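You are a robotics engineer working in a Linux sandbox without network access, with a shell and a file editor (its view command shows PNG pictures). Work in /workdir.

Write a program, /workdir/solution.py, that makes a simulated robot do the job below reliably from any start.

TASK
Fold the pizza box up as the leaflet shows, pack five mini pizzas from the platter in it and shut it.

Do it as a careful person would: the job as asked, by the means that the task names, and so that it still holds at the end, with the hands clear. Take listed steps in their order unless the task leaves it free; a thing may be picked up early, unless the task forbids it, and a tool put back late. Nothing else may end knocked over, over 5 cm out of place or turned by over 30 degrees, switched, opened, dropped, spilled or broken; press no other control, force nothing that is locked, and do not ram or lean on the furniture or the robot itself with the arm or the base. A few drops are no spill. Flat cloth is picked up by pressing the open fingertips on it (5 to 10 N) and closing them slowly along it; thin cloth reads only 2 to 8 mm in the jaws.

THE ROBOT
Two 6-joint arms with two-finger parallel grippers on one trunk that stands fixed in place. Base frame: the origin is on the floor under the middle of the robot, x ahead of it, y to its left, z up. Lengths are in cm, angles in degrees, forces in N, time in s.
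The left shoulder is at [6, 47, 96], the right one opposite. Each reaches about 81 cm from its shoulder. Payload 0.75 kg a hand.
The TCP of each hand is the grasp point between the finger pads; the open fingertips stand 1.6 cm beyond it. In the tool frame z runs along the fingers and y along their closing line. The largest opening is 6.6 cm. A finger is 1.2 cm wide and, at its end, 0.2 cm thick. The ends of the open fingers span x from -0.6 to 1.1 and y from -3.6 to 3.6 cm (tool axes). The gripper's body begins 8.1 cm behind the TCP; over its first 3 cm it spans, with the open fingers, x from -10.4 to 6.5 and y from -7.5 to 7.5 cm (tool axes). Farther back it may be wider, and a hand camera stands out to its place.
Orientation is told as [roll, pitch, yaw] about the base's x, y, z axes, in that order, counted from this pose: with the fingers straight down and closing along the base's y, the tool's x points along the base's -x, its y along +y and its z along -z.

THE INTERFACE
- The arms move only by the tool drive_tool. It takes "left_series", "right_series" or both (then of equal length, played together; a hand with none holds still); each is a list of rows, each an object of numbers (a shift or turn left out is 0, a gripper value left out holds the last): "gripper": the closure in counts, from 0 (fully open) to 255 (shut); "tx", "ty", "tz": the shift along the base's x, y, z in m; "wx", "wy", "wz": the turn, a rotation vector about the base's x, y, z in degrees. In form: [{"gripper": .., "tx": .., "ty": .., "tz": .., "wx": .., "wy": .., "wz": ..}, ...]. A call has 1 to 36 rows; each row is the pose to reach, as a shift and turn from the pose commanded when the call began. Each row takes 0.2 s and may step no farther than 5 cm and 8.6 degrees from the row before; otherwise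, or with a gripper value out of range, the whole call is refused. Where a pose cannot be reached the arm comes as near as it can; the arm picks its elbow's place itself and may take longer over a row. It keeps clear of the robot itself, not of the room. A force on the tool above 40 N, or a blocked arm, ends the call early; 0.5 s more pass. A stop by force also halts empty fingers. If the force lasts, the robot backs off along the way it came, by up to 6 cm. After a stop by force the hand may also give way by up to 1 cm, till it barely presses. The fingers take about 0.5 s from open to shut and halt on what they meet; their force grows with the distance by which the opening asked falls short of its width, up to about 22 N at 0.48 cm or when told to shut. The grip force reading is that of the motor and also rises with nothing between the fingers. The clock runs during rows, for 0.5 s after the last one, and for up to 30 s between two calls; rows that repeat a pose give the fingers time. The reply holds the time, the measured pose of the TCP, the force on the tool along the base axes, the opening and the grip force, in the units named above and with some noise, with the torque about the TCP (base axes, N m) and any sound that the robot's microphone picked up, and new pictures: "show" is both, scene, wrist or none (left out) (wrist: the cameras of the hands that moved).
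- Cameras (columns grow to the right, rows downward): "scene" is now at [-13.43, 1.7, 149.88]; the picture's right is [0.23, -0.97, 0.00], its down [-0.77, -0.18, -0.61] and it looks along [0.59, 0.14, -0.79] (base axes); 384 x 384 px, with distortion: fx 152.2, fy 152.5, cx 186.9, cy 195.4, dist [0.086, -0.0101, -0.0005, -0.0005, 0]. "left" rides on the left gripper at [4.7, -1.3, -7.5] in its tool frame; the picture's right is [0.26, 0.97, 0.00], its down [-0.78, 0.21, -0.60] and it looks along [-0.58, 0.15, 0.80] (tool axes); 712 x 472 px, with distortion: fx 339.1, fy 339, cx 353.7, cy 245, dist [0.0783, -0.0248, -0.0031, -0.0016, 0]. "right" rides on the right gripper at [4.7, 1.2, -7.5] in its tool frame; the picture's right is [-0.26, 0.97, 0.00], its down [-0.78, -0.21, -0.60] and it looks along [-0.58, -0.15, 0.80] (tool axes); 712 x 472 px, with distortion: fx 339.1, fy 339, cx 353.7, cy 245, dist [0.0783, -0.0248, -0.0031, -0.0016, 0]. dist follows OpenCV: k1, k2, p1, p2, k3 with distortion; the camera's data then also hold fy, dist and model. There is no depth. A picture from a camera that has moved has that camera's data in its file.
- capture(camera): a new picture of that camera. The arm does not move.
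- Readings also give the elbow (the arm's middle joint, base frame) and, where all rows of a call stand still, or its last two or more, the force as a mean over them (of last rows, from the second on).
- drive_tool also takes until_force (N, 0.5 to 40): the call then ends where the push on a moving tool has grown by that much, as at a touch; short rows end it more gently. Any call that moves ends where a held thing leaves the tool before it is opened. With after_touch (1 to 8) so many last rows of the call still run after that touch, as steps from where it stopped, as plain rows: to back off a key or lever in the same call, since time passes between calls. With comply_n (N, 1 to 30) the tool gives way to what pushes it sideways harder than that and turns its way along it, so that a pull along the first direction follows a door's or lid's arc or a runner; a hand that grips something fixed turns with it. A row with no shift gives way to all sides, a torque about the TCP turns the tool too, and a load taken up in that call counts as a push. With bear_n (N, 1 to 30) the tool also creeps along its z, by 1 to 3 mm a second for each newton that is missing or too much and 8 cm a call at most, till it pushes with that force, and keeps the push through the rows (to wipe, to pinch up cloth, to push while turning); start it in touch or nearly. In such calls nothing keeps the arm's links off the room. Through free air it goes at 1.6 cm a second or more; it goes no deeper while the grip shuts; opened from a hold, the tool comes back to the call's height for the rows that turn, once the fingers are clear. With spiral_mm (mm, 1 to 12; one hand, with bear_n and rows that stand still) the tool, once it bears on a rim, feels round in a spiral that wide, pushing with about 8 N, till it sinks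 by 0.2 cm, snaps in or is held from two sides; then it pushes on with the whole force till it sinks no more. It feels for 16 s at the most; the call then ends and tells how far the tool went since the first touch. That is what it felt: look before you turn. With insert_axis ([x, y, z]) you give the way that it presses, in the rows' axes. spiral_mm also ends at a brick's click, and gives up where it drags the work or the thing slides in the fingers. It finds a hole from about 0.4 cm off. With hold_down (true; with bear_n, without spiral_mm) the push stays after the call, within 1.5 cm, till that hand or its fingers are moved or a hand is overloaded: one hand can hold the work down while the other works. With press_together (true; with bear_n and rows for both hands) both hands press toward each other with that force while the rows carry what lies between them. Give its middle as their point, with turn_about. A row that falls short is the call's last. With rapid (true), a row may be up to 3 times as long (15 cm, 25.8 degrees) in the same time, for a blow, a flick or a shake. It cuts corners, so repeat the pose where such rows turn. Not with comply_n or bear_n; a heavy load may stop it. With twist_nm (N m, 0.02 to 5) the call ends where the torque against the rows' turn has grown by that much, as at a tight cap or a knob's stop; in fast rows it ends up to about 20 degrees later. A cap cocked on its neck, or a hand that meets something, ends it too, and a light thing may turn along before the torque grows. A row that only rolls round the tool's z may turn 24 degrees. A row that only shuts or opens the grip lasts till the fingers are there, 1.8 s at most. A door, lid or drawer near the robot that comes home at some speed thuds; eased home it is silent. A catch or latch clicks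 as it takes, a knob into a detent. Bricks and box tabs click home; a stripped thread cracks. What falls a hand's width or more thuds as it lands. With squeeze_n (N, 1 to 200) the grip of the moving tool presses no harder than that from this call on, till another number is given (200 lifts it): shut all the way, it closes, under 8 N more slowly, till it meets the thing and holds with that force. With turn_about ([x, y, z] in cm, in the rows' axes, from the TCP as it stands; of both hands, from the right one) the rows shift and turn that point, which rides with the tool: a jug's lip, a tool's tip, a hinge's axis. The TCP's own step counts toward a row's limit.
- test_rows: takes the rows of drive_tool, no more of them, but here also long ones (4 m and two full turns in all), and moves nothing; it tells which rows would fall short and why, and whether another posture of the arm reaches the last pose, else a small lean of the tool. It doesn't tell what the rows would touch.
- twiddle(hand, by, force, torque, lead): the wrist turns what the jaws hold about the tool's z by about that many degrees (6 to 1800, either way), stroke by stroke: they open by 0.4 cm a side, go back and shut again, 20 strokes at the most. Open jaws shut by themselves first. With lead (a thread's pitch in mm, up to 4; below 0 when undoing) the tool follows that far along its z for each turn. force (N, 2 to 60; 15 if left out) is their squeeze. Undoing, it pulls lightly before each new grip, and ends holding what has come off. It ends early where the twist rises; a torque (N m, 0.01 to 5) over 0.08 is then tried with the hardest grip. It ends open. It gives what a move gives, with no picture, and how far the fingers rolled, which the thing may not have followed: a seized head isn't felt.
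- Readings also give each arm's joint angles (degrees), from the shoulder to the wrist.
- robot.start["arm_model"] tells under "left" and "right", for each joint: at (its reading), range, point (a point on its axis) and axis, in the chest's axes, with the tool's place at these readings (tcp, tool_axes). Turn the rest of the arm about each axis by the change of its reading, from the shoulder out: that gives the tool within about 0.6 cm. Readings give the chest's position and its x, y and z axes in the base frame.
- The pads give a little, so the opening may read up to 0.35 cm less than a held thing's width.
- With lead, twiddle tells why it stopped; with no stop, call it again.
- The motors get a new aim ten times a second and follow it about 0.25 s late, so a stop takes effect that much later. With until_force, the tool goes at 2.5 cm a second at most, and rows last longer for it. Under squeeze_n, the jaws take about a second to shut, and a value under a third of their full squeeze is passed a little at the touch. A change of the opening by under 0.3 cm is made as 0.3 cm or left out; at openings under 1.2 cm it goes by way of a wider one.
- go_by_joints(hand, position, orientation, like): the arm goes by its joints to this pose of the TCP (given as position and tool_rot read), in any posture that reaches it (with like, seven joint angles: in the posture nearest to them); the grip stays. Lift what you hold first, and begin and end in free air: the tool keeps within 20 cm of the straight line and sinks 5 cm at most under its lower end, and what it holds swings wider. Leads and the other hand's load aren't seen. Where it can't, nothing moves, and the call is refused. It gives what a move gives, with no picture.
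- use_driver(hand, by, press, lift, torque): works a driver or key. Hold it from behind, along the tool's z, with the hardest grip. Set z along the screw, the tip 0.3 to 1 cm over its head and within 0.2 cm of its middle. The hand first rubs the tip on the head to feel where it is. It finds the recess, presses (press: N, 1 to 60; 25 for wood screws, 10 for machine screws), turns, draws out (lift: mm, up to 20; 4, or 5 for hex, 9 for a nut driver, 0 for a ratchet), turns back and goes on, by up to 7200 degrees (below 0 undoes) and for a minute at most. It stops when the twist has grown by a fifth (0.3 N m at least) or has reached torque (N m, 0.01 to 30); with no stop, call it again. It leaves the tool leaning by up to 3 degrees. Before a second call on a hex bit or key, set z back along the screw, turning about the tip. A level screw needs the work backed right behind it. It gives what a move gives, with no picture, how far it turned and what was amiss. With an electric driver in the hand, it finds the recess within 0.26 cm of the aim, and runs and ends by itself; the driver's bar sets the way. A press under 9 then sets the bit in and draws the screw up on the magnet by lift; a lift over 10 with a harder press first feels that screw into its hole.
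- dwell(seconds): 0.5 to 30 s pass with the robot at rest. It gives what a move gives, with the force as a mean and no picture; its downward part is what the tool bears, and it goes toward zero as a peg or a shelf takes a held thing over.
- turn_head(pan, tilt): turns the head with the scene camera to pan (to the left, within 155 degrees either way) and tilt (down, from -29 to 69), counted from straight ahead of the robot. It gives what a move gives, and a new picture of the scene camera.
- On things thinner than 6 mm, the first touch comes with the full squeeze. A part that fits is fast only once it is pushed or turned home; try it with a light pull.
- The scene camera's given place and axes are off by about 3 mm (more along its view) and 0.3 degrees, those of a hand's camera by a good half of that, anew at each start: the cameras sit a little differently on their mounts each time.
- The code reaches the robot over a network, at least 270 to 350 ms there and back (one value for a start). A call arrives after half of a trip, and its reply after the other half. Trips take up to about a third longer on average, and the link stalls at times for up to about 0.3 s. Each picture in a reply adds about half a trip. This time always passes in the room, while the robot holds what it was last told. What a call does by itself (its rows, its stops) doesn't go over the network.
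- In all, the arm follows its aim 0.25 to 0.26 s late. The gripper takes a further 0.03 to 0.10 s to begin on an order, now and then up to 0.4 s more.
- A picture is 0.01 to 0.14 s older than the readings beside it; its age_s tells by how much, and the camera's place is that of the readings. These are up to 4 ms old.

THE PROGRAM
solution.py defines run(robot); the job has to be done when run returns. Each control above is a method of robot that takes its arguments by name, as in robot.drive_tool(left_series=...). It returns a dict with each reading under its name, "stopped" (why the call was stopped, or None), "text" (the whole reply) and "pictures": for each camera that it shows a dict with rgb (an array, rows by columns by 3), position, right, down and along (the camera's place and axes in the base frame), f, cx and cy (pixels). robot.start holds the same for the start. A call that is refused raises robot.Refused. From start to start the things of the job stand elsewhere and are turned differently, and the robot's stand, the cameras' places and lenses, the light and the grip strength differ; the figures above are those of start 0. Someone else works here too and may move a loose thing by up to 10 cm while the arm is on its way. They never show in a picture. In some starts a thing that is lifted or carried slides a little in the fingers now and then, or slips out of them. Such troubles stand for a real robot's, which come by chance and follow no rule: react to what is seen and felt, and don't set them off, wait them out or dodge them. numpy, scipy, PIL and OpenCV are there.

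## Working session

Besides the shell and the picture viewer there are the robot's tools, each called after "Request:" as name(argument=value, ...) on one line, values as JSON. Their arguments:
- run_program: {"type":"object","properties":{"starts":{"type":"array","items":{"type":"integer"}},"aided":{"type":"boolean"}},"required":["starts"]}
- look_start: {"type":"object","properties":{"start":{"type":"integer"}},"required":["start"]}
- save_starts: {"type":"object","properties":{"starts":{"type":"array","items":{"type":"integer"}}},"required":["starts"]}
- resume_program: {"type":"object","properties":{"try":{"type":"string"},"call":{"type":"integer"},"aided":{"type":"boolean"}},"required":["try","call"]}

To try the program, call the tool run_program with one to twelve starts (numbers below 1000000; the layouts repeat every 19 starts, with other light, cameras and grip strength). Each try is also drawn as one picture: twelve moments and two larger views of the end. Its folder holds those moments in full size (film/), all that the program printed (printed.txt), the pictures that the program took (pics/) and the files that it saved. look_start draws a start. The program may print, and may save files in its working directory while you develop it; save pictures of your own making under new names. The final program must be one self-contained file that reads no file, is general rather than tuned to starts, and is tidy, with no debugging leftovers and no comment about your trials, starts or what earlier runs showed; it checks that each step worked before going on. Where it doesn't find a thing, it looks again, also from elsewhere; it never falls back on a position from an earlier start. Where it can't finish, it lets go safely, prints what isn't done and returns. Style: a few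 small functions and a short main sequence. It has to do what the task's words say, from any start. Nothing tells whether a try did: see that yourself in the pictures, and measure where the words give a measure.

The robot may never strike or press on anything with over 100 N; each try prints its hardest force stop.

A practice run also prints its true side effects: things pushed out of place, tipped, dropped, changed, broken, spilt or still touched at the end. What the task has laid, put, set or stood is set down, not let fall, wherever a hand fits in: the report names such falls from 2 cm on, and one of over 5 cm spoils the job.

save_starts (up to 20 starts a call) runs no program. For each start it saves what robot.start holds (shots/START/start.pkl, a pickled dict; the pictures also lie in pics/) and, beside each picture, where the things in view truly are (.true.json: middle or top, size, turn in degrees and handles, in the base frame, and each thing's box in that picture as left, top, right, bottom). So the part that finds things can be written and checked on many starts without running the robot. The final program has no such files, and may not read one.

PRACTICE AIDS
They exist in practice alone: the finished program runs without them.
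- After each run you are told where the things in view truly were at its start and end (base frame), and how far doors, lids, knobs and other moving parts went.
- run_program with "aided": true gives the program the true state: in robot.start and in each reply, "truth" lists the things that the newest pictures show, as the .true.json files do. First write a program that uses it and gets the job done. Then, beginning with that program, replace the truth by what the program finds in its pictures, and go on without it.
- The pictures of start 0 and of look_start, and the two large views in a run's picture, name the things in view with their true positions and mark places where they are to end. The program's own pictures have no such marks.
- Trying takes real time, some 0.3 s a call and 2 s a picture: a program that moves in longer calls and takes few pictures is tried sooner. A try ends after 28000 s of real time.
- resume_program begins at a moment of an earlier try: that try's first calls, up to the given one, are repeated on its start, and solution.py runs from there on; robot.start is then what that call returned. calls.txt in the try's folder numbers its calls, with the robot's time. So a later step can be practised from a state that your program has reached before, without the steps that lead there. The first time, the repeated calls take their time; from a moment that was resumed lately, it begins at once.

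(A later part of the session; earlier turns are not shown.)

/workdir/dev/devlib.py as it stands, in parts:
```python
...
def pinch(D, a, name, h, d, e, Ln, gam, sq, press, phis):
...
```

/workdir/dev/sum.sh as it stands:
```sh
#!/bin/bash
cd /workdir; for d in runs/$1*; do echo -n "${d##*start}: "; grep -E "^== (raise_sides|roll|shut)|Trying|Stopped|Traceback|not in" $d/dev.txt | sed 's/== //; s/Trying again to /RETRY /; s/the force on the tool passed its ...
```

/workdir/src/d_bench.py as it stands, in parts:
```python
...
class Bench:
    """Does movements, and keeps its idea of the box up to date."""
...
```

Request:
run_program(starts=[28,32,34,24,22,25,37,16,2,12], aided=true)

```text
start 28: the program ran to its end; ended at 1302 s after 452 calls; force stops 0; side effects: none; picture: runs/062_start28/film.png
truly, at the start (base frame, cm): pizza box middle [37.5, 3.2, 74.1], turned -27.0 degrees; mini pizza middle [32.1, -33.5, 76.0], turned -81.0 degrees; pizza box inside top [37.6, 3.3, 74.3], turned -27.0 degrees; mini pizza middle [25.1, -39.9, 76.0], turned -11.0 degrees; mini pizza middle [41.0, -46.0, 76.0], turned 69.0 degrees; mini pizza middle [40.1, -36.7, 76.0], turned 139.0 degrees; mini pizza middle [33.0, -42.9, 76.0], turned -151.0 degrees; pizza box front wall middle [31.9, -8.1, 74.1], turned to 0.0 degrees (shut 90.0, open 0.0); pizza box left front ear middle [21.1, -2.8, 74.1], turned to 0.0 degrees (shut 90.0, open 0.0); pizza box wall top middle [30.7, -10.5, 74.1], turned to 0.0 degrees (shut 90.0, open 0.0); pizza box inner wall middle [29.5, -12.9, 74.1], turned to 0.0 degrees (shut 90.0, open 0.0); platter middle [34.6, -39.0, 74.6], turned 69.0 degrees; pizza box left side middle [26.7, 8.6, 74.1], turned to 0.0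 degrees (shut 90.0, open 0.0); pizza box right front ear middle [42.6, -13.6, 74.1], turned to -0.0 degrees (shut 90.0, open 0.0); pizza box right side middle [48.3, -2.2, 74.1], turned to 0.0 degrees (shut 90.0, open 0.0); pizza box back wall middle [43.2, 14.4, 74.1], turned to -0.0 degrees (shut 90.0, open 0.0)
truly, at the end (base frame, cm): pizza box middle [42.1, -0.3, 74.1], turned -2.0 degrees; mini pizza middle [46.0, 4.8, 75.1], turned -48.0 degrees; pizza box inside top [42.1, -0.2, 74.3], turned -2.0 degrees; mini pizza middle [38.4, 4.8, 75.1], turned 178.0 degrees; mini pizza middle [42.1, 0.1, 75.1], turned 29.0 degrees; mini pizza middle [45.9, -4.8, 75.1], turned -99.0 degrees; mini pizza middle [38.2, -4.4, 75.1], turned 129.0 degrees; pizza box left lid wing middle [33.2, 9.3, 87.3], turned to 90.6 degrees (shut 90.0, open 0.0); pizza box lid flap middle [42.3, 7.7, 98.1], turned to 34.1 degrees (shut 90.0, open 0.0); pizza box lid middle [42.4, 11.0, 87.3], turned to 51.3 degrees (shut 90.0, open 0.0); platter middle [34.5, -39.0, 74.6], turned 69.0 degrees; pizza box wall top middle [41.9, -10.2, 79.0], turned to 86.1 degrees (shut 90.0, open 0.0); pizza box left front ear middle [35.1, -10.0, 76.6], turned to 89.6 degrees (shut 90.0, open 0.0); pizza box left back ear middle [35.4, 9.7, 76.6], turned to 89.2 degrees (shut 90.0, open 0.0); pizza box right lid wing middle [51.4, 8.9, 87.3], turned to 94.1 degrees (shut 90.0, open 0.0); pizza box back wall middle [42.4, 11.4, 76.0], turned to 50.0 degrees (shut 90.0, open 0.0)
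truly, parts that move: pizza box front wall turns from 90 (shut) to 0 (open) degrees: 0 at the start, -0.1 to 100.1 on the way, 89.4 at the end; pizza box left front ear turns from 90 (shut) to 0 (open) degrees: 0 at the start, -0.6 to 144.1 on the way, 89.6 at the end; pizza box wall top turns from 90 (shut) to 0 (open) degrees: 0 at the start, 0 to 90.4 on the way, 86.1 at the end; pizza box inner wall turns from 90 (shut) to 0 (open) degrees: 0 at the start, 0 to 111 on the way, 93 at the end; pizza box left side turns from 90 (shut) to 0 (open) degrees: 0 at the start, 0 to 134.4 on the way, 89 at the end; pizza box right front ear turns from 90 (shut) to 0 (open) degrees: -0 at the start, -1.3 to 143.7 on the way, 89.6 at the end; pizza box right side turns from 90 (shut) to 0 (open) degrees: 0 at the start, 0 to 135.1 on the way, 89 at the end; pizza box back wall turns from 90 (shut) to 0 (open) degrees: -0 at the start, -0.1 to 90.5 on the way, 50 at the end
END [42.1 -0.3 -2. ] wing- 91 flap 34 lid 51 top 86 fe- 90 be- 89 wing+ 94 back 50

start 32: the program ran to its end; ended at 1327 s after 465 calls; force stops 0; side effects: none; picture: runs/062_start32/film.png
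truly, at the start (base frame, cm): pizza box middle [40.6, 9.8, 74.1], turned 18.0 degrees; mini pizza middle [59.3, -31.4, 76.0], turned 120.0 degrees; pizza box inside top [40.6, 10.0, 74.3], turned 18.0 degrees; mini pizza middle [50.6, -35.0, 76.0], turned -170.0 degrees; mini pizza middle [52.7, -25.8, 76.0], turned -100.0 degrees; mini pizza middle [44.1, -29.5, 76.0], turned -30.0 degrees; mini pizza middle [57.1, -40.5, 76.0], turned 50.0 degrees; pizza box left side middle [29.1, 6.1, 74.1], turned to 0.0 degrees (shut 90.0, open 0.0); pizza box left front ear middle [33.0, -6.0, 74.1], turned to -0.0 degrees (shut 90.0, open 0.0); pizza box front wall middle [44.4, -2.2, 74.1], turned to -0.0 degrees (shut 90.0, open 0.0); pizza box wall top middle [45.3, -4.8, 74.1], turned to -0.0 degrees (shut 90.0, open 0.0); pizza box left back ear middle [25.3, 18.1, 74.1], turned to 0.0 degrees (shut 90.0, open 0.0); pizza box inner wall middle [46.1, -7.3, 74.1], turned to 0.0 degrees (shut 90.0, open 0.0); pizza box back wall middle [36.8, 21.8, 74.1], turned to -0.0 degrees (shut 90.0, open 0.0); platter middle [53.3, -31.8, 74.6], turned 50.0 degrees; pizza box right side middle [52.1, 13.5, 74.1], turned to 0.0 degrees (shut 90.0, open 0.0)
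truly, at the end (base frame, cm): pizza box middle [39.3, -0.6, 74.1], turned -5.0 degrees; pizza box inside top [39.4, -0.4, 74.3], turned -5.0 degrees; pizza box wall top middle [38.5, -10.4, 79.0], turned to 89.6 degrees (shut 90.0, open 0.0); pizza box left back ear middle [33.2, 9.8, 76.6], turned to 90.3 degrees (shut 90.0, open 0.0); pizza box left front ear middle [31.8, -9.8, 76.6], turned to 89.6 degrees (shut 90.0, open 0.0); pizza box front wall middle [38.5, -10.7, 76.6], turned to 89.4 degrees (shut 90.0, open 0.0); pizza box back wall middle [40.2, 9.6, 76.6], turned to 88.0 degrees (shut 90.0, open 0.0); pizza box inner wall middle [38.5, -10.0, 76.6], turned to 89.6 degrees (shut 90.0, open 0.0); pizza box lid flap middle [38.6, -9.6, 76.3], turned to 85.8 degrees (shut 90.0, open 0.0); platter middle [53.3, -31.8, 74.6], turned 50.0 degrees; pizza box right back ear middle [47.1, 8.6, 76.6], turned to 90.1 degrees (shut 90.0, open 0.0); pizza box lid middle [39.4, 0.1, 78.6], turned to 94.0 degrees (shut 90.0, open 0.0); pizza box left side middle [29.7, 0.2, 76.6], turned to 89.5 degrees (shut 90.0, open 0.0); pizza box right lid wing middle [48.3, -1.0, 76.7], turned to 96.7 degrees (shut 90.0, open 0.0); pizza box right side middle [49.0, -1.4, 76.6], turned to 89.5 degrees (shut 90.0, open 0.0)
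truly, parts that move: pizza box left side turns from 90 (shut) to 0 (open) degrees: 0 at the start, 0 to 138.1 on the way, 89.5 at the end; pizza box left front ear turns from 90 (shut) to 0 (open) degrees: -0 at the start, -6.4 to 142.4 on the way, 89.6 at the end; pizza box front wall turns from 90 (shut) to 0 (open) degrees: -0 at the start, -0.1 to 98.6 on the way, 89.4 at the end; pizza box wall top turns from 90 (shut) to 0 (open) degrees: -0 at the start, -0 to 89.7 on the way, 89.6 at the end; pizza box left back ear turns from 90 (shut) to 0 (open) degrees: 0 at the start, -6.4 to 172 on the way, 90.3 at the end; pizza box inner wall turns from 90 (shut) to 0 (open) degrees: 0 at the start, 0 to 111.9 on the way, 89.6 at the end; pizza box back wall turns from 90 (shut) to 0 (open) degrees: -0 at the start, -0.1 to 90.5 on the way, 88 at the end; pizza box right side turns from 90 (shut) to 0 (open) degrees: 0 at the start, 0 to 134.9 on the way, 89.5 at the end
END [39.3 -0.6 -5. ] top 90 be- 90 fe- 90 front 89 back 88 inner 90 flap 86 be+ 90 wing- 90 lid 94 side- 90 wing+ 97 side+ 90

start 34: the program ran to its end; ended at 1531 s after 586 calls; force stops 1, the hardest at 43 N; side effects: none; picture: runs/062_start34/film.png
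truly, at the start (base frame, cm): pizza box middle [36.1, 2.5, 74.1], turned -1.0 degrees; mini pizza middle [52.4, -38.0, 76.0], turned 131.0 degrees; pizza box inside top [36.1, 2.6, 74.3], turned -1.0 degrees; mini pizza middle [43.6, -23.4, 76.0], turned -149.0 degrees; mini pizza middle [43.0, -38.7, 76.0], turned 61.0 degrees; mini pizza middle [48.0, -30.7, 76.0], turned -9.0 degrees; mini pizza middle [38.6, -31.3, 76.0], turned -79.0 degrees; pizza box left side middle [24.1, 2.6, 74.1], turned to 0.0 degrees (shut 90.0, open 0.0); pizza box left front ear middle [23.9, -10.1, 74.1], turned to -0.0 degrees (shut 90.0, open 0.0); pizza box front wall middle [36.0, -10.1, 74.1], turned to -0.0 degrees (shut 90.0, open 0.0); pizza box wall top middle [35.9, -12.8, 74.1], turned to 0.0 degrees (shut 90.0, open 0.0); pizza box inner wall middle [35.9, -15.5, 74.1], turned to 0.0 degrees (shut 90.0, open 0.0); pizza box left back ear middle [24.3, 15.2, 74.1], turned to 0.0 degrees (shut 90.0, open 0.0); pizza box back wall middle [36.3, 15.1, 74.1], turned to -0.0 degrees (shut 90.0, open 0.0); pizza box right side middle [48.2, 2.3, 74.1], turned to 0.0 degrees (shut 90.0, open 0.0); pizza box right front ear middle [48.0, -10.4, 74.1], turned to -0.0 degrees (shut 90.0, open 0.0)
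truly, at the end (base frame, cm): pizza box middle [41.0, -0.6, 74.1], turned -2.0 degrees; mini pizza middle [45.2, 4.2, 75.1], turned -122.0 degrees; pizza box inside top [41.0, -0.4, 74.3], turned -2.0 degrees; mini pizza middle [37.0, 4.3, 75.1], turned 30.0 degrees; mini pizza middle [41.0, -0.6, 75.1], turned -44.0 degrees; mini pizza middle [44.8, -5.2, 75.1], turned 109.0 degrees; mini pizza middle [37.0, -5.0, 75.1], turned -178.0 degrees; pizza box lid flap middle [41.9, 32.9, 83.2], turned to 66.5 degrees (shut 90.0, open 0.0); pizza box left lid wing middle [32.5, 23.4, 80.4], turned to 90.9 degrees (shut 90.0, open 0.0); pizza box lid middle [41.6, 23.4, 78.5], turned to -2.0 degrees (shut 90.0, open 0.0); pizza box right lid wing middle [50.6, 22.9, 80.4], turned to 95.3 degrees (shut 90.0, open 0.0); platter middle [44.4, -32.9, 74.6], turned -149.0 degrees; pizza box left back ear middle [34.3, 9.4, 76.6], turned to 90.4 degrees (shut 90.0, open 0.0); pizza box back wall middle [41.3, 11.9, 74.9], turned to 18.7 degrees (shut 90.0, open 0.0); pizza box right back ear middle [48.2, 9.0, 76.6], turned to 92.5 degrees (shut 90.0, open 0.0); pizza box wall top middle [40.7, -10.4, 79.0], turned to 87.0 degrees (shut 90.0, open 0.0)
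truly, parts that move: pizza box left side turns from 90 (shut) to 0 (open) degrees: 0 at the start, 0 to 135 on the way, 89 at the end; pizza box left front ear turns from 90 (shut) to 0 (open) degrees: -0 at the start, -1.3 to 142.3 on the way, 89.6 at the end; pizza box front wall turns from 90 (shut) to 0 (open) degrees: -0 at the start, -0.1 to 100 on the way, 89.4 at the end; pizza box wall top turns from 90 (shut) to 0 (open) degrees: 0 at the start, 0 to 95.9 on the way, 87 at the end; pizza box inner wall turns from 90 (shut) to 0 (open) degrees: 0 at the start, 0 to 110.7 on the way, 92.1 at the end; pizza box left back ear turns from 90 (shut) to 0 (open) degrees: 0 at the start, -1.3 to 172 on the way, 90.4 at the end; pizza box back wall turns from 90 (shut) to 0 (open) degrees: -0 at the start, -0.1 to 18.7 on the way, 18.7 at the end; pizza box right side turns from 90 (shut) to 0 (open) degrees: 0 at the start, 0 to 129.2 on the way, 89 at the end
Stopped: could not pack all the pizzas. Not done: pack, shut.
END [41.  -0.6 -2. ] flap 66 wing- 91 lid -2 wing+ 95 be- 90 back 19 be+ 92 top 87

start 24: the program ran to its end; ended at 1568 s after 589 calls; force stops 1, the hardest at 46 N; side effects: mini pizza broken; picture: runs/062_start24/film.png
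truly, at the start (base frame, cm): pizza box middle [41.7, 12.0, 74.1], turned -5.0 degrees; mini pizza middle [52.1, -33.6, 76.0], turned 131.0 degrees; pizza box inside top [41.7, 12.2, 74.3], turned -5.0 degrees; mini pizza middle [43.7, -35.2, 76.0], turned -9.0 degrees; mini pizza middle [46.3, -26.2, 76.0], turned 61.0 degrees; mini pizza middle [38.0, -27.8, 76.0], turned -79.0 degrees; mini pizza middle [54.7, -24.6, 76.0], turned -159.0 degrees; pizza box left side middle [29.7, 13.1, 74.1], turned to 0.0 degrees (shut 90.0, open 0.0); pizza box front wall middle [40.6, -0.5, 74.1], turned to -0.0 degrees (shut 90.0, open 0.0); pizza box left front ear middle [28.6, 0.4, 74.1], turned to -0.0 degrees (shut 90.0, open 0.0); pizza box wall top middle [40.4, -3.3, 74.1], turned to 0.0 degrees (shut 90.0, open 0.0); pizza box inner wall middle [40.1, -5.9, 74.1], turned to 0.0 degrees (shut 90.0, open 0.0); pizza box left back ear middle [30.8, 25.5, 74.1], turned to 0.0 degrees (shut 90.0, open 0.0); pizza box back wall middle [42.8, 24.5, 74.1], turned to -0.0 degrees (shut 90.0, open 0.0); pizza box right side middle [53.7, 10.9, 74.1], turned to 0.0 degrees (shut 90.0, open 0.0); platter middle [47.1, -30.3, 74.6], turned -79.0 degrees
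truly, at the end (base frame, cm): pizza box middle [41.2, -1.2, 74.1], turned -3.0 degrees; mini pizza middle [45.2, 3.9, 75.1], turned 92.0 degrees; pizza box inside top [41.2, -1.0, 74.3], turned -3.0 degrees; mini pizza middle [41.1, -0.8, 74.9], turned -49.0 degrees; mini pizza middle [37.6, 4.0, 75.1], turned -126.0 degrees; mini pizza middle [44.9, -5.6, 75.1], turned 32.0 degrees; mini pizza middle [37.0, -5.3, 75.1], turned 174.0 degrees; pizza box lid flap middle [42.9, 32.1, 83.0], turned to 72.3 degrees (shut 90.0, open 0.0); pizza box left lid wing middle [33.2, 23.1, 80.3], turned to 89.5 degrees (shut 90.0, open 0.0); pizza box lid middle [42.4, 22.8, 78.4], turned to -2.0 degrees (shut 90.0, open 0.0); pizza box right lid wing middle [51.4, 22.2, 80.3], turned to 96.2 degrees (shut 90.0, open 0.0); platter middle [47.1, -30.3, 74.6], turned -79.0 degrees; pizza box back wall middle [41.8, 11.3, 74.9], turned to 18.3 degrees (shut 90.0, open 0.0); pizza box right back ear middle [48.7, 8.2, 76.6], turned to 92.2 degrees (shut 90.0, open 0.0); pizza box wall top middle [40.8, -11.0, 79.0], turned to 88.8 degrees (shut 90.0, open 0.0); pizza box left side middle [31.6, -0.7, 76.6], turned to 89.1 degrees (shut 90.0, open 0.0)
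truly, parts that move: pizza box left side turns from 90 (shut) to 0 (open) degrees: 0 at the start, 0 to 134.6 on the way, 89.1 at the end; pizza box front wall turns from 90 (shut) to 0 (open) degrees: -0 at the start, -0.1 to 99.5 on the way, 89.4 at the end; pizza box left front ear turns from 90 (shut) to 0 (open) degrees: -0 at the start, -0.9 to 145.6 on the way, 89.6 at the end; pizza box wall top turns from 90 (shut) to 0 (open) degrees: 0 at the start, 0 to 97.6 on the way, 88.8 at the end; pizza box inner wall turns from 90 (shut) to 0 (open) degrees: 0 at the start, -0.1 to 113.8 on the way, 90.3 at the end; pizza box left back ear turns from 90 (shut) to 0 (open) degrees: 0 at the start, -0.9 to 172 on the way, 92.8 at the end; pizza box back wall turns from 90 (shut) to 0 (open) degrees: -0 at the start, -0.3 to 18.3 on the way, 18.3 at the end; pizza box right side turns from 90 (shut) to 0 (open) degrees: 0 at the start, 0 to 139.5 on the way, 89.1 at the end
Stopped: could not pack all the pizzas. Not done: pack, shut.
END [41.2 -1.2 -3. ] flap 72 wing- 90 lid -2 wing+ 96 back 18 be+ 92 top 89 side- 89

start 22: the program ran to its end; ended at 1389 s after 467 calls; force stops 0; side effects: none; picture: runs/062_start22/film.png
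truly, at the start (base frame, cm): pizza box middle [45.9, 6.6, 74.1], turned 10.0 degrees; mini pizza middle [47.8, -23.2, 76.0], turned 46.0 degrees; pizza box inside top [45.9, 6.8, 74.3], turned 10.0 degrees; mini pizza middle [42.9, -31.3, 76.0], turned -24.0 degrees; mini pizza middle [51.5, -31.9, 76.0], turned 116.0 degrees; mini pizza middle [56.3, -23.8, 76.0], turned -174.0 degrees; mini pizza middle [39.3, -22.6, 76.0], turned -94.0 degrees; pizza box left side middle [34.1, 4.5, 74.1], turned to 0.0 degrees (shut 90.0, open 0.0); pizza box left front ear middle [36.2, -8.0, 74.1], turned to -0.0 degrees (shut 90.0, open 0.0); platter middle [47.5, -27.4, 74.6], turned -94.0 degrees; pizza box left back ear middle [32.0, 16.9, 74.1], turned to 0.0 degrees (shut 90.0, open 0.0); pizza box front wall middle [48.1, -5.8, 74.1], turned to -0.0 degrees (shut 90.0, open 0.0); pizza box wall top middle [48.5, -8.5, 74.1], turned to 0.0 degrees (shut 90.0, open 0.0); pizza box back wall middle [43.8, 19.0, 74.1], turned to -0.0 degrees (shut 90.0, open 0.0); pizza box inner wall middle [49.0, -11.2, 74.1], turned to 0.0 degrees (shut 90.0, open 0.0); pizza box right side middle [57.8, 8.6, 74.1], turned to 0.0 degrees (shut 90.0, open 0.0)
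truly, at the end (base frame, cm): pizza box middle [40.9, -1.1, 74.1], turned -2.0 degrees; pizza box inside top [40.9, -1.0, 74.3], turned -2.0 degrees; platter middle [47.5, -27.4, 74.6], turned -94.0 degrees; pizza box wall top middle [40.5, -11.0, 79.0], turned to 88.0 degrees (shut 90.0, open 0.0); pizza box left front ear middle [33.8, -10.7, 76.6], turned to 89.6 degrees (shut 90.0, open 0.0); pizza box front wall middle [40.5, -11.3, 76.6], turned to 89.4 degrees (shut 90.0, open 0.0); pizza box left back ear middle [34.3, 8.9, 76.6], turned to 89.6 degrees (shut 90.0, open 0.0); pizza box inner wall middle [40.6, -10.6, 76.6], turned to 91.2 degrees (shut 90.0, open 0.0); pizza box lid flap middle [40.6, -10.2, 76.5], turned to 85.8 degrees (shut 90.0, open 0.0); pizza box back wall middle [41.3, 9.1, 76.6], turned to 87.5 degrees (shut 90.0, open 0.0); pizza box right back ear middle [48.2, 8.4, 76.6], turned to 89.6 degrees (shut 90.0, open 0.0); pizza box left side middle [31.2, -0.8, 76.6], turned to 89.4 degrees (shut 90.0, open 0.0); pizza box lid middle [40.9, -0.4, 78.7], turned to 93.9 degrees (shut 90.0, open 0.0); pizza box right lid wing middle [49.9, -1.0, 76.8], turned to 95.6 degrees (shut 90.0, open 0.0); pizza box right side middle [50.6, -1.5, 76.6], turned to 89.4 degrees (shut 90.0, open 0.0)
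truly, parts that move: pizza box left side turns from 90 (shut) to 0 (open) degrees: 0 at the start, 0 to 134.1 on the way, 89.4 at the end; pizza box left front ear turns from 90 (shut) to 0 (open) degrees: -0 at the start, -0.4 to 141.7 on the way, 89.6 at the end; pizza box left back ear turns from 90 (shut) to 0 (open) degrees: 0 at the start, 0 to 172 on the way, 89.6 at the end; pizza box front wall turns from 90 (shut) to 0 (open) degrees: -0 at the start, -0.1 to 98.6 on the way, 89.4 at the end; pizza box wall top turns from 90 (shut) to 0 (open) degrees: 0 at the start, 0 to 90 on the way, 88 at the end; pizza box back wall turns from 90 (shut) to 0 (open) degrees: -0 at the start, -0.4 to 90.5 on the way, 87.5 at the end; pizza box inner wall turns from 90 (shut) to 0 (open) degrees: 0 at the start, 0 to 111.3 on the way, 91.2 at the end; pizza box right side turns from 90 (shut) to 0 (open) degrees: 0 at the start, 0 to 137.4 on the way, 89.4 at the end
END [40.9 -1.1 -2. ] top 88 fe- 90 front 89 be- 90 inner 91 flap 86 back 88 be+ 90 side- 89 wing- 90 lid 94 wing+ 96 side+ 89

start 25: the program ran to its end; ended at 1371 s after 475 calls; force stops 0; side effects: none; picture: runs/062_start25/film.png
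truly, at the start (base frame, cm): pizza box middle [46.6, 15.2, 74.1], turned -12.0 degrees; mini pizza middle [50.6, -31.6, 76.0], turned -154.0 degrees; pizza box inside top [46.7, 15.4, 74.3], turned -12.0 degrees; mini pizza middle [50.1, -22.2, 76.0], turned -84.0 degrees; mini pizza middle [58.3, -35.1, 76.0], turned 66.0 degrees; mini pizza middle [42.8, -28.1, 76.0], turned -14.0 degrees; mini pizza middle [57.9, -25.7, 76.0], turned 136.0 degrees; platter middle [52.3, -27.8, 74.6], turned 66.0 degrees; pizza box left front ear middle [32.1, 5.3, 74.1], turned to -0.0 degrees (shut 90.0, open 0.0); pizza box left side middle [34.8, 17.7, 74.1], turned to 0.0 degrees (shut 90.0, open 0.0); pizza box front wall middle [44.0, 2.9, 74.1], turned to -0.0 degrees (shut 90.0, open 0.0); pizza box wall top middle [43.4, 0.2, 74.1], turned to -0.0 degrees (shut 90.0, open 0.0); pizza box inner wall middle [42.8, -2.4, 74.1], turned to 0.0 degrees (shut 90.0, open 0.0); pizza box left back ear middle [37.5, 30.0, 74.1], turned to 0.0 degrees (shut 90.0, open 0.0); pizza box right front ear middle [55.7, 0.2, 74.1], turned to -0.0 degrees (shut 90.0, open 0.0); pizza box back wall middle [49.3, 27.5, 74.1], turned to -0.0 degrees (shut 90.0, open 0.0)
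truly, at the end (base frame, cm): pizza box middle [40.7, -0.2, 74.1], turned -3.0 degrees; pizza box inside top [40.7, -0.1, 74.3], turned -3.0 degrees; pizza box wall top middle [40.2, -10.1, 79.0], turned to 89.4 degrees (shut 90.0, open 0.0); pizza box left back ear middle [34.2, 9.9, 76.6], turned to 89.6 degrees (shut 90.0, open 0.0); pizza box left front ear middle [33.5, -9.7, 76.6], turned to 89.6 degrees (shut 90.0, open 0.0); pizza box front wall middle [40.2, -10.4, 76.6], turned to 89.4 degrees (shut 90.0, open 0.0); pizza box inner wall middle [40.2, -9.7, 76.6], turned to 89.7 degrees (shut 90.0, open 0.0); pizza box back wall middle [41.2, 10.0, 76.6], turned to 87.5 degrees (shut 90.0, open 0.0); platter middle [52.3, -27.8, 74.6], turned 66.0 degrees; pizza box lid flap middle [40.2, -9.2, 76.4], turned to 85.6 degrees (shut 90.0, open 0.0); pizza box right back ear middle [48.1, 9.3, 76.6], turned to 89.6 degrees (shut 90.0, open 0.0); pizza box left side middle [31.0, 0.2, 76.6], turned to 89.5 degrees (shut 90.0, open 0.0); pizza box lid middle [40.7, 0.5, 78.7], turned to 94.1 degrees (shut 90.0, open 0.0)
truly, parts that move: pizza box left front ear turns from 90 (shut) to 0 (open) degrees: -0 at the start, -0.3 to 144.8 on the way, 89.6 at the end; pizza box left side turns from 90 (shut) to 0 (open) degrees: 0 at the start, 0 to 134.1 on the way, 89.5 at the end; pizza box front wall turns from 90 (shut) to 0 (open) degrees: -0 at the start, -0.1 to 101 on the way, 89.4 at the end; pizza box wall top turns from 90 (shut) to 0 (open) degrees: -0 at the start, -0 to 89.6 on the way, 89.4 at the end; pizza box inner wall turns from 90 (shut) to 0 (open) degrees: 0 at the start, 0 to 113.8 on the way, 89.7 at the end; pizza box left back ear turns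 from 90 (shut) to 0 (open) degrees: 0 at the start, 0 to 172 on the way, 89.6 at the end; pizza box right front ear turns from 90 (shut) to 0 (open) degrees: -0 at the start, -2.9 to 142.1 on the way, 89.6 at the end; pizza box back wall turns from 90 (shut) to 0 (open) degrees: -0 at the start, -0.1 to 88.7 on the way, 87.5 at the end
END [40.7 -0.2 -3. ] top 89 be- 90 fe- 90 front 89 inner 90 back 88 flap 86 be+ 90 wing- 90 side- 90 lid 94

start 37: the program ran to its end; ended at 1373 s after 483 calls; force stops 0; side effects: none; picture: runs/062_start37/film.png
truly, at the start (base frame, cm): pizza box middle [42.4, 7.4, 74.1], turned -22.0 degrees; mini pizza middle [36.7, -35.2, 76.0], turned 106.0 degrees; pizza box inside top [42.5, 7.6, 74.3], turned -22.0 degrees; mini pizza middle [41.3, -43.4, 76.0], turned 36.0 degrees; mini pizza middle [41.5, -28.1, 76.0], turned -114.0 degrees; mini pizza middle [46.1, -36.3, 76.0], turned 176.0 degrees; mini pizza middle [32.0, -42.2, 76.0], turned -34.0 degrees; pizza box left front ear middle [26.5, 0.0, 74.1], turned to -0.0 degrees (shut 90.0, open 0.0); pizza box wall top middle [36.8, -6.8, 74.1], turned to 0.0 degrees (shut 90.0, open 0.0); pizza box inner wall middle [35.8, -9.3, 74.1], turned to 0.0 degrees (shut 90.0, open 0.0); pizza box front wall middle [37.8, -4.3, 74.1], turned to -0.0 degrees (shut 90.0, open 0.0); pizza box left side middle [31.2, 11.9, 74.1], turned to 0.0 degrees (shut 90.0, open 0.0); pizza box right front ear middle [49.0, -8.8, 74.1], turned to -0.0 degrees (shut 90.0, open 0.0); pizza box right side middle [53.7, 3.0, 74.1], turned to 0.0 degrees (shut 90.0, open 0.0); pizza box left back ear middle [35.8, 23.5, 74.1], turned to 0.0 degrees (shut 90.0, open 0.0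); platter middle [40.2, -37.5, 74.6], turned -34.0 degrees
truly, at the end (base frame, cm): pizza box middle [42.1, -1.0, 74.1], turned 1.0 degrees; mini pizza middle [45.8, 4.1, 75.1], turned -78.0 degrees; pizza box inside top [42.1, -0.8, 74.3], turned 1.0 degrees; mini pizza middle [38.0, 3.9, 75.1], turned 148.0 degrees; mini pizza middle [41.7, -0.7, 75.1], turned -148.0 degrees; mini pizza middle [45.9, -5.5, 75.1], turned 18.0 degrees; mini pizza middle [38.0, -5.4, 75.1], turned 90.0 degrees; pizza box left lid wing middle [32.7, 7.7, 87.1], turned to 89.2 degrees (shut 90.0, open 0.0); pizza box lid middle [41.9, 9.8, 87.2], turned to 53.7 degrees (shut 90.0, open 0.0); platter middle [40.2, -37.5, 74.6], turned -34.0 degrees; pizza box lid flap middle [42.0, 5.4, 97.1], turned to 58.1 degrees (shut 90.0, open 0.0); pizza box left front ear middle [35.4, -10.9, 76.6], turned to 89.6 degrees (shut 90.0, open 0.0); pizza box wall top middle [42.2, -10.8, 79.0], turned to 85.6 degrees (shut 90.0, open 0.0); pizza box left back ear middle [35.0, 8.8, 76.6], turned to 88.6 degrees (shut 90.0, open 0.0); pizza box front wall middle [42.2, -11.2, 76.6], turned to 89.4 degrees (shut 90.0, open 0.0); pizza box inner wall middle [42.2, -10.4, 76.6], turned to 93.5 degrees (shut 90.0, open 0.0)
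truly, parts that move: pizza box left front ear turns from 90 (shut) to 0 (open) degrees: -0 at the start, -1.3 to 142.6 on the way, 89.6 at the end; pizza box wall top turns from 90 (shut) to 0 (open) degrees: 0 at the start, 0 to 85.6 on the way, 85.6 at the end; pizza box inner wall turns from 90 (shut) to 0 (open) degrees: 0 at the start, 0 to 112.2 on the way, 93.5 at the end; pizza box front wall turns from 90 (shut) to 0 (open) degrees: -0 at the start, -0.1 to 100.3 on the way, 89.4 at the end; pizza box left side turns from 90 (shut) to 0 (open) degrees: 0 at the start, 0 to 134.8 on the way, 89 at the end; pizza box right front ear turns from 90 (shut) to 0 (open) degrees: -0 at the start, -6.4 to 140 on the way, 89.6 at the end; pizza box right side turns from 90 (shut) to 0 (open) degrees: 0 at the start, 0 to 137.8 on the way, 89 at the end; pizza box left back ear turns from 90 (shut) to 0 (open) degrees: 0 at the start, -1.4 to 172 on the way, 88.6 at the end
END [42.1 -1.   1. ] wing- 89 lid 54 flap 58 fe- 90 top 86 be- 89 front 89 inner 94

start 16: the program ran to its end; ended at 1393 s after 498 calls; force stops 0; side effects: pizza box lid is still touched; pizza box flap is still touched; picture: runs/062_start16/film.png
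truly, at the start (base frame, cm): pizza box middle [34.3, 5.0, 74.1], turned 2.0 degrees; mini pizza middle [49.1, -42.9, 76.0], turned 113.0 degrees; pizza box inside top [34.3, 5.2, 74.3], turned 2.0 degrees; mini pizza middle [40.0, -40.6, 76.0], turned 43.0 degrees; mini pizza middle [45.3, -26.3, 76.0], turned -167.0 degrees; mini pizza middle [47.2, -34.6, 76.0], turned -27.0 degrees; mini pizza middle [38.1, -32.3, 76.0], turned -97.0 degrees; pizza box front wall middle [34.9, -7.5, 74.1], turned to -0.0 degrees (shut 90.0, open 0.0); pizza box wall top middle [35.0, -10.3, 74.1], turned to -0.0 degrees (shut 90.0, open 0.0); platter middle [43.1, -35.5, 74.6], turned -167.0 degrees; pizza box inner wall middle [35.1, -12.9, 74.1], turned to 0.0 degrees (shut 90.0, open 0.0); pizza box right side middle [46.4, 5.6, 74.1], turned to 0.0 degrees (shut 90.0, open 0.0); pizza box right front ear middle [46.9, -7.2, 74.1], turned to -0.0 degrees (shut 90.0, open 0.0); pizza box left side middle [22.3, 4.5, 74.1], turned to 0.0 degrees (shut 90.0, open 0.0); pizza box left front ear middle [22.8, -8.2, 74.1], turned to -0.0 degrees (shut 90.0, open 0.0); pizza box back wall middle [33.8, 17.6, 74.1], turned to -0.0 degrees (shut 90.0, open 0.0)
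truly, at the end (base frame, cm): pizza box middle [40.7, -5.2, 74.1], turned 37.0 degrees; pizza box inside top [40.6, -5.1, 74.3], turned 37.0 degrees; pizza box lid flap middle [43.4, -8.7, 93.4], turned to -17.9 degrees (shut 90.0, open 0.0); pizza box lid middle [38.4, -2.2, 85.3], turned to 59.3 degrees (shut 90.0, open 0.0); pizza box right lid wing middle [46.5, 2.1, 84.1], turned to 94.1 degrees (shut 90.0, open 0.0); pizza box right back ear middle [40.3, 6.8, 76.6], turned to 90.1 degrees (shut 90.0, open 0.0); pizza box left lid wing middle [32.0, -9.0, 84.1], turned to 89.6 degrees (shut 90.0, open 0.0); pizza box wall top middle [46.7, -13.1, 79.0], turned to 87.3 degrees (shut 90.0, open 0.0); pizza box back wall middle [34.3, 3.2, 76.5], turned to 79.1 degrees (shut 90.0, open 0.0); pizza box inner wall middle [46.5, -12.8, 76.6], turned to 91.9 degrees (shut 90.0, open 0.0); pizza box front wall middle [46.9, -13.3, 76.6], turned to 89.4 degrees (shut 90.0, open 0.0); pizza box right side middle [48.4, 0.7, 76.6], turned to 89.0 degrees (shut 90.0, open 0.0); pizza box left side middle [33.0, -11.1, 76.6], turned to 89.1 degrees (shut 90.0, open 0.0); pizza box left back ear middle [29.2, -1.7, 76.6], turned to 90.4 degrees (shut 90.0, open 0.0); platter middle [43.1, -35.5, 74.6], turned -167.0 degrees; leaflet middle [74.2, -0.8, 87.3], turned -103.0 degrees
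truly, parts that move: pizza box front wall turns from 90 (shut) to 0 (open) degrees: -0 at the start, -0.1 to 100.3 on the way, 89.4 at the end; pizza box wall top turns from 90 (shut) to 0 (open) degrees: -0 at the start, -0 to 87.4 on the way, 87.3 at the end; pizza box inner wall turns from 90 (shut) to 0 (open) degrees: 0 at the start, 0 to 114.5 on the way, 91.9 at the end; pizza box right side turns from 90 (shut) to 0 (open) degrees: 0 at the start, 0 to 137.5 on the way, 89 at the end; pizza box right front ear turns from 90 (shut) to 0 (open) degrees: -0 at the start, -5.3 to 141.7 on the way, 89.6 at the end; pizza box left side turns from 90 (shut) to 0 (open) degrees: 0 at the start, 0 to 134.3 on the way, 89.1 at the end; pizza box left front ear turns from 90 (shut) to 0 (open) degrees: -0 at the start, -0.3 to 143.5 on the way, 89.6 at the end; pizza box back wall turns from 90 (shut) to 0 (open) degrees: -0 at the start, -0.4 to 90.5 on the way, 79.1 at the end
Stopped: stopped in row 13 (right hand): the arm was blocked; the commanded pose is now the measured one. Not done: shut.
END [40.7 -5.2 37. ] flap -18 lid 59 wing+ 94 be+ 90 wing- 90 top 87 back 79 inner 92 front 89 side+ 89

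start 2: the program ran to its end; ended at 1434 s after 492 calls; force stops 1, the hardest at 40 N; side effects: none; picture: runs/062_start2/film.png
truly, at the start (base frame, cm): pizza box middle [36.3, 11.6, 74.1], turned -23.0 degrees; mini pizza middle [43.3, -40.2, 76.0], turned 39.0 degrees; pizza box inside top [36.4, 11.8, 74.3], turned -23.0 degrees; mini pizza middle [47.2, -31.7, 76.0], turned 109.0 degrees; mini pizza middle [41.8, -25.0, 76.0], turned -111.0 degrees; mini pizza middle [32.6, -26.9, 76.0], turned -41.0 degrees; mini pizza middle [37.9, -33.6, 76.0], turned 179.0 degrees; pizza box front wall middle [31.4, 0.1, 74.1], turned to -0.0 degrees (shut 90.0, open 0.0); pizza box wall top middle [30.3, -2.4, 74.1], turned to -0.0 degrees (shut 90.0, open 0.0); pizza box inner wall middle [29.2, -4.9, 74.1], turned to 0.0 degrees (shut 90.0, open 0.0); pizza box right front ear middle [42.4, -4.8, 74.1], turned to -0.0 degrees (shut 90.0, open 0.0); pizza box right side middle [47.4, 6.9, 74.1], turned to 0.0 degrees (shut 90.0, open 0.0); pizza box left side middle [25.2, 16.4, 74.1], turned to 0.0 degrees (shut 90.0, open 0.0); platter middle [41.2, -30.9, 74.6], turned 39.0 degrees; pizza box back wall middle [41.3, 23.2, 74.1], turned to -0.0 degrees (shut 90.0, open 0.0); pizza box right back ear middle [52.3, 18.4, 74.1], turned to 0.0 degrees (shut 90.0, open 0.0)
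truly, at the end (base frame, cm): pizza box middle [41.5, -0.5, 74.1], turned 3.0 degrees; pizza box inside top [41.5, -0.3, 74.3], turned 3.0 degrees; platter middle [41.2, -30.9, 74.6], turned 39.0 degrees; pizza box left front ear middle [35.2, -10.7, 76.6], turned to 89.6 degrees (shut 90.0, open 0.0); pizza box wall top middle [41.9, -10.4, 79.0], turned to 89.7 degrees (shut 90.0, open 0.0); pizza box left back ear middle [34.0, 9.0, 76.6], turned to 89.6 degrees (shut 90.0, open 0.0); pizza box front wall middle [42.0, -10.7, 76.6], turned to 89.4 degrees (shut 90.0, open 0.0); pizza box inner wall middle [41.9, -10.0, 76.6], turned to 89.4 degrees (shut 90.0, open 0.0); pizza box back wall middle [41.0, 9.7, 76.6], turned to 87.5 degrees (shut 90.0, open 0.0); pizza box lid flap middle [41.9, -9.5, 76.5], turned to 85.7 degrees (shut 90.0, open 0.0); pizza box right back ear middle [48.0, 9.6, 76.6], turned to 89.6 degrees (shut 90.0, open 0.0); pizza box left side middle [31.8, -1.0, 76.6], turned to 89.4 degrees (shut 90.0, open 0.0); pizza box left lid wing middle [32.3, -0.5, 76.8], turned to 90.3 degrees (shut 90.0, open 0.0); pizza box lid middle [41.4, 0.2, 78.7], turned to 94.0 degrees (shut 90.0, open 0.0)
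truly, parts that move: pizza box front wall turns from 90 (shut) to 0 (open) degrees: -0 at the start, -0.1 to 97.8 on the way, 89.4 at the end; pizza box wall top turns from 90 (shut) to 0 (open) degrees: -0 at the start, -0.6 to 96.3 on the way, 89.7 at the end; pizza box inner wall turns from 90 (shut) to 0 (open) degrees: 0 at the start, 0 to 110.4 on the way, 89.4 at the end; pizza box right front ear turns from 90 (shut) to 0 (open) degrees: -0 at the start, -5.4 to 141.7 on the way, 89.6 at the end; pizza box right side turns from 90 (shut) to 0 (open) degrees: 0 at the start, 0 to 137.6 on the way, 89.4 at the end; pizza box left side turns from 90 (shut) to 0 (open) degrees: 0 at the start, 0 to 135.9 on the way, 89.4 at the end; pizza box back wall turns from 90 (shut) to 0 (open) degrees: -0 at the start, -0.1 to 90.5 on the way, 87.5 at the end; pizza box right back ear turns from 90 (shut) to 0 (open) degrees: 0 at the start, -5.3 to 172 on the way, 89.6 at the end
END [41.5 -0.5  3. ] fe- 90 top 90 be- 90 front 89 inner 89 back 88 flap 86 be+ 90 side- 89 wing- 90 lid 94

start 12: the program ran to its end; ended at 1206 s after 409 calls; force stops 1, the hardest at 40 N; side effects: none; picture: runs/062_start12/film.png
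truly, at the start (base frame, cm): pizza box middle [40.1, 6.6, 74.1], turned -1.0 degrees; mini pizza middle [35.9, -25.5, 76.0], turned -84.0 degrees; pizza box inside top [40.1, 6.8, 74.3], turned -1.0 degrees; mini pizza middle [43.7, -29.0, 76.0], turned 136.0 degrees; mini pizza middle [28.6, -31.5, 76.0], turned -14.0 degrees; mini pizza middle [44.2, -38.4, 76.0], turned 66.0 degrees; mini pizza middle [36.4, -35.0, 76.0], turned -154.0 degrees; pizza box left front ear middle [27.9, -5.9, 74.1], turned to -0.0 degrees (shut 90.0, open 0.0); pizza box left side middle [28.1, 6.8, 74.1], turned to 0.0 degrees (shut 90.0, open 0.0); pizza box front wall middle [39.9, -6.0, 74.1], turned to -0.0 degrees (shut 90.0, open 0.0); pizza box wall top middle [39.9, -8.7, 74.1], turned to -0.0 degrees (shut 90.0, open 0.0); pizza box inner wall middle [39.9, -11.4, 74.1], turned to 0.0 degrees (shut 90.0, open 0.0); pizza box left back ear middle [28.3, 19.3, 74.1], turned to 0.0 degrees (shut 90.0, open 0.0); pizza box right front ear middle [52.0, -6.3, 74.1], turned to -0.0 degrees (shut 90.0, open 0.0); pizza box back wall middle [40.3, 19.2, 74.1], turned to -0.0 degrees (shut 90.0, open 0.0); pizza box right side middle [52.2, 6.4, 74.1], turned to 0.0 degrees (shut 90.0, open 0.0)
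truly, at the end (base frame, cm): pizza box middle [40.5, -0.7, 74.2], turned -9.0 degrees; mini pizza middle [35.9, -25.5, 76.0], turned -84.0 degrees; pizza box inside top [40.5, -0.5, 74.3], turned -9.0 degrees; mini pizza middle [43.7, -29.0, 76.0], turned 136.0 degrees; mini pizza middle [28.6, -31.5, 76.0], turned -14.0 degrees; mini pizza middle [44.2, -38.4, 76.0], turned 66.0 degrees; mini pizza middle [36.4, -35.0, 76.0], turned -154.0 degrees; pizza box wall top middle [39.0, -10.4, 79.0], turned to 87.1 degrees (shut 90.0, open 0.0); pizza box inner wall middle [39.0, -10.0, 76.6], turned to 92.0 degrees (shut 90.0, open 0.0); pizza box front wall middle [38.9, -10.7, 76.6], turned to 89.4 degrees (shut 90.0, open 0.0); pizza box left side middle [30.9, 0.8, 76.6], turned to 89.0 degrees (shut 90.0, open 0.0); pizza box right side middle [50.1, -2.2, 76.6], turned to 89.0 degrees (shut 90.0, open 0.0); pizza box left back ear middle [35.1, 10.0, 76.6], turned to 92.8 degrees (shut 90.0, open 0.0); pizza box right back ear middle [48.9, 7.8, 76.6], turned to 92.7 degrees (shut 90.0, open 0.0); pizza box back wall middle [42.5, 11.7, 74.2], turned to 0.0 degrees (shut 90.0, open 0.0); pizza box left lid wing middle [33.8, 25.6, 75.3], turned to 36.3 degrees (shut 90.0, open 0.0)
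truly, parts that move: pizza box left front ear turns from 90 (shut) to 0 (open) degrees: -0 at the start, -2.4 to 140.1 on the way, 89.6 at the end; pizza box left side turns from 90 (shut) to 0 (open) degrees: 0 at the start, 0 to 135.7 on the way, 89 at the end; pizza box front wall turns from 90 (shut) to 0 (open) degrees: -0 at the start, -0.1 to 99.3 on the way, 89.4 at the end; pizza box wall top turns from 90 (shut) to 0 (open) degrees: -0 at the start, -0 to 93.4 on the way, 87.1 at the end; pizza box inner wall turns from 90 (shut) to 0 (open) degrees: 0 at the start, 0 to 113.7 on the way, 92 at the end; pizza box left back ear turns from 90 (shut) to 0 (open) degrees: 0 at the start, -2.4 to 172 on the way, 92.8 at the end; pizza box right front ear turns from 90 (shut) to 0 (open) degrees: -0 at the start, -0.2 to 140.6 on the way, 89.6 at the end; pizza box back wall turns from 90 (shut) to 0 (open) degrees: -0 at the start, -0.4 to 1.1 on the way, 0 at the end
Stopped: could not raise the lid. Not done: raise lid, pack, shut.
END [40.5 -0.7 -9. ] top 87 inner 92 front 89 side- 89 side+ 89 be- 93 be+ 93 back 0 wing- 36
```

```bash
cd /workdir
dev/sum.sh 062 | cut -c1-400; for d in runs/062*; do echo "${d##*start}: $(grep -E "FLAP|BEFORE|^END" $d/dev.txt | cut -c1-110 | tr '\n' ' ')"; done
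```

```text
12: raise_sides#46;roll_front#175;RETRY roll the front wall: the two walls are not together;RETRY fold the wing-: row 24 (left hand): F> 40 N ;RETRY fold the wing-: the box is not where it was;Stopped: could not raise the lid. ;
16: raise_sides#65;roll_front#212;shut#466;Stopped: row 13 (right hand): the arm was blocked; the commanded pose is now the measured one. ;
2: raise_sides#62;RETRY lift the edge of the inner: row 18 (right hand): F> 40 N ;roll_front#232;shut#454;
22: raise_sides#45;roll_front#185;RETRY roll the front wall: the two walls are not together;shut#429;
24: raise_sides#51;roll_front#207;RETRY lift the edge of the wing-: row 2 (left hand): F> 46 N ;The pizza is not in the fingers.;RETRY pack all the pizzas: no more pizzas to be seen;RETRY pack all the pizzas: no more pizzas to be seen;RETRY pack all the pizzas: no more pizzas to be seen;RETRY pack all the pizzas: no more pizzas to be seen;RETRY pack all the pizzas: no more pizzas to be seen;RETRY 
25: raise_sides#57;roll_front#197;shut#437;
28: raise_sides#62;roll_front#193;shut#414;
32: raise_sides#65;roll_front#205;shut#427;
34: raise_sides#52;roll_front#190;RETRY lift the edge of the wing-: row 5 (left hand): F> 43 N ;RETRY pack all the pizzas: no more pizzas to be seen;RETRY pack all the pizzas: no more pizzas to be seen;RETRY pack all the pizzas: no more pizzas to be seen;RETRY pack all the pizzas: no more pizzas to be seen;RETRY pack all the pizzas: no more pizzas to be seen;RETRY pack all the pizzas: no more pizz
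37: raise_sides#75;roll_front#213;shut#445;
12: FLAP TOP 105 END [40.5 -0.7 -9. ] top 87 inner 92 front 89 side- 89 side+ 89 be- 93 be+ 93 back 0 wing- 36 
16: FLAP TOP 145 FLAP REST 80.07689887184486 77.9 END [40.7 -5.2 37. ] flap -18 lid 59 wing+ 94 be+ 90 wing- 90 top 87 back 79 inner 92 front 89 side+ 89 
2: FLAP TOP 110 FLAP REST 56.48601457958613 55.6 BEFORE DWELL {'back': 87.5, 'lid': 94.0, 'flap': 85.7} END [41.5 -0.5  3. ] fe- 90 top 90 be- 90 front 89 inner 89 back 88 flap 86 be+ 90 side- 89 wing- 90 lid 94 
22: FLAP TOP 105 FLAP REST 54.42168949210287 54.6 BEFORE DWELL {'back': 87.5, 'lid': 93.9, 'flap': 85.8} END [40.9 -1.1 -2. ] top 88 fe- 90 front 89 be- 90 inner 91 flap 86 back 88 be+ 90 side- 89 wing- 90 lid 94 wi 
24: FLAP TOP 135 END [41.2 -1.2 -3. ] flap 72 wing- 90 lid -2 wing+ 96 back 18 be+ 92 top 89 side- 89 
25: FLAP TOP 115 FLAP REST 54.8525112583827 56.9 BEFORE DWELL {'back': 87.5, 'lid': 94.1, 'flap': 85.6} END [40.7 -0.2 -3. ] top 89 be- 90 fe- 90 front 89 inner 90 back 88 flap 86 be+ 90 wing- 90 side- 90 lid 94 
28: FLAP TOP 95 FLAP REST 42.096439999222895 45.4 BEFORE DWELL {'back': 85.4, 'lid': 51.3, 'flap': 34.1} END [42.1 -0.3 -2. ] wing- 91 flap 34 lid 51 top 86 fe- 90 be- 89 wing+ 94 back 50 
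32: FLAP TOP 115 FLAP REST 58.47534202621076 58.5 BEFORE DWELL {'back': 88.0, 'lid': 94.0, 'flap': 85.8} END [39.3 -0.6 -5. ] top 90 be- 90 fe- 90 front 89 back 88 inner 90 flap 86 be+ 90 wing- 90 lid 94 side- 90 wi 
34: FLAP TOP 125 END [41.  -0.6 -2. ] flap 66 wing- 91 lid -2 wing+ 95 be- 90 back 19 be+ 92 top 87 
37: FLAP TOP 95 FLAP REST 46.164513212792976 44.4 BEFORE DWELL {'back': 79.4, 'lid': 53.7, 'flap': 58.1} END [42.1 -1.   1. ] wing- 89 lid 54 flap 58 fe- 90 top 86 be- 89 front 89 inner 94 
```

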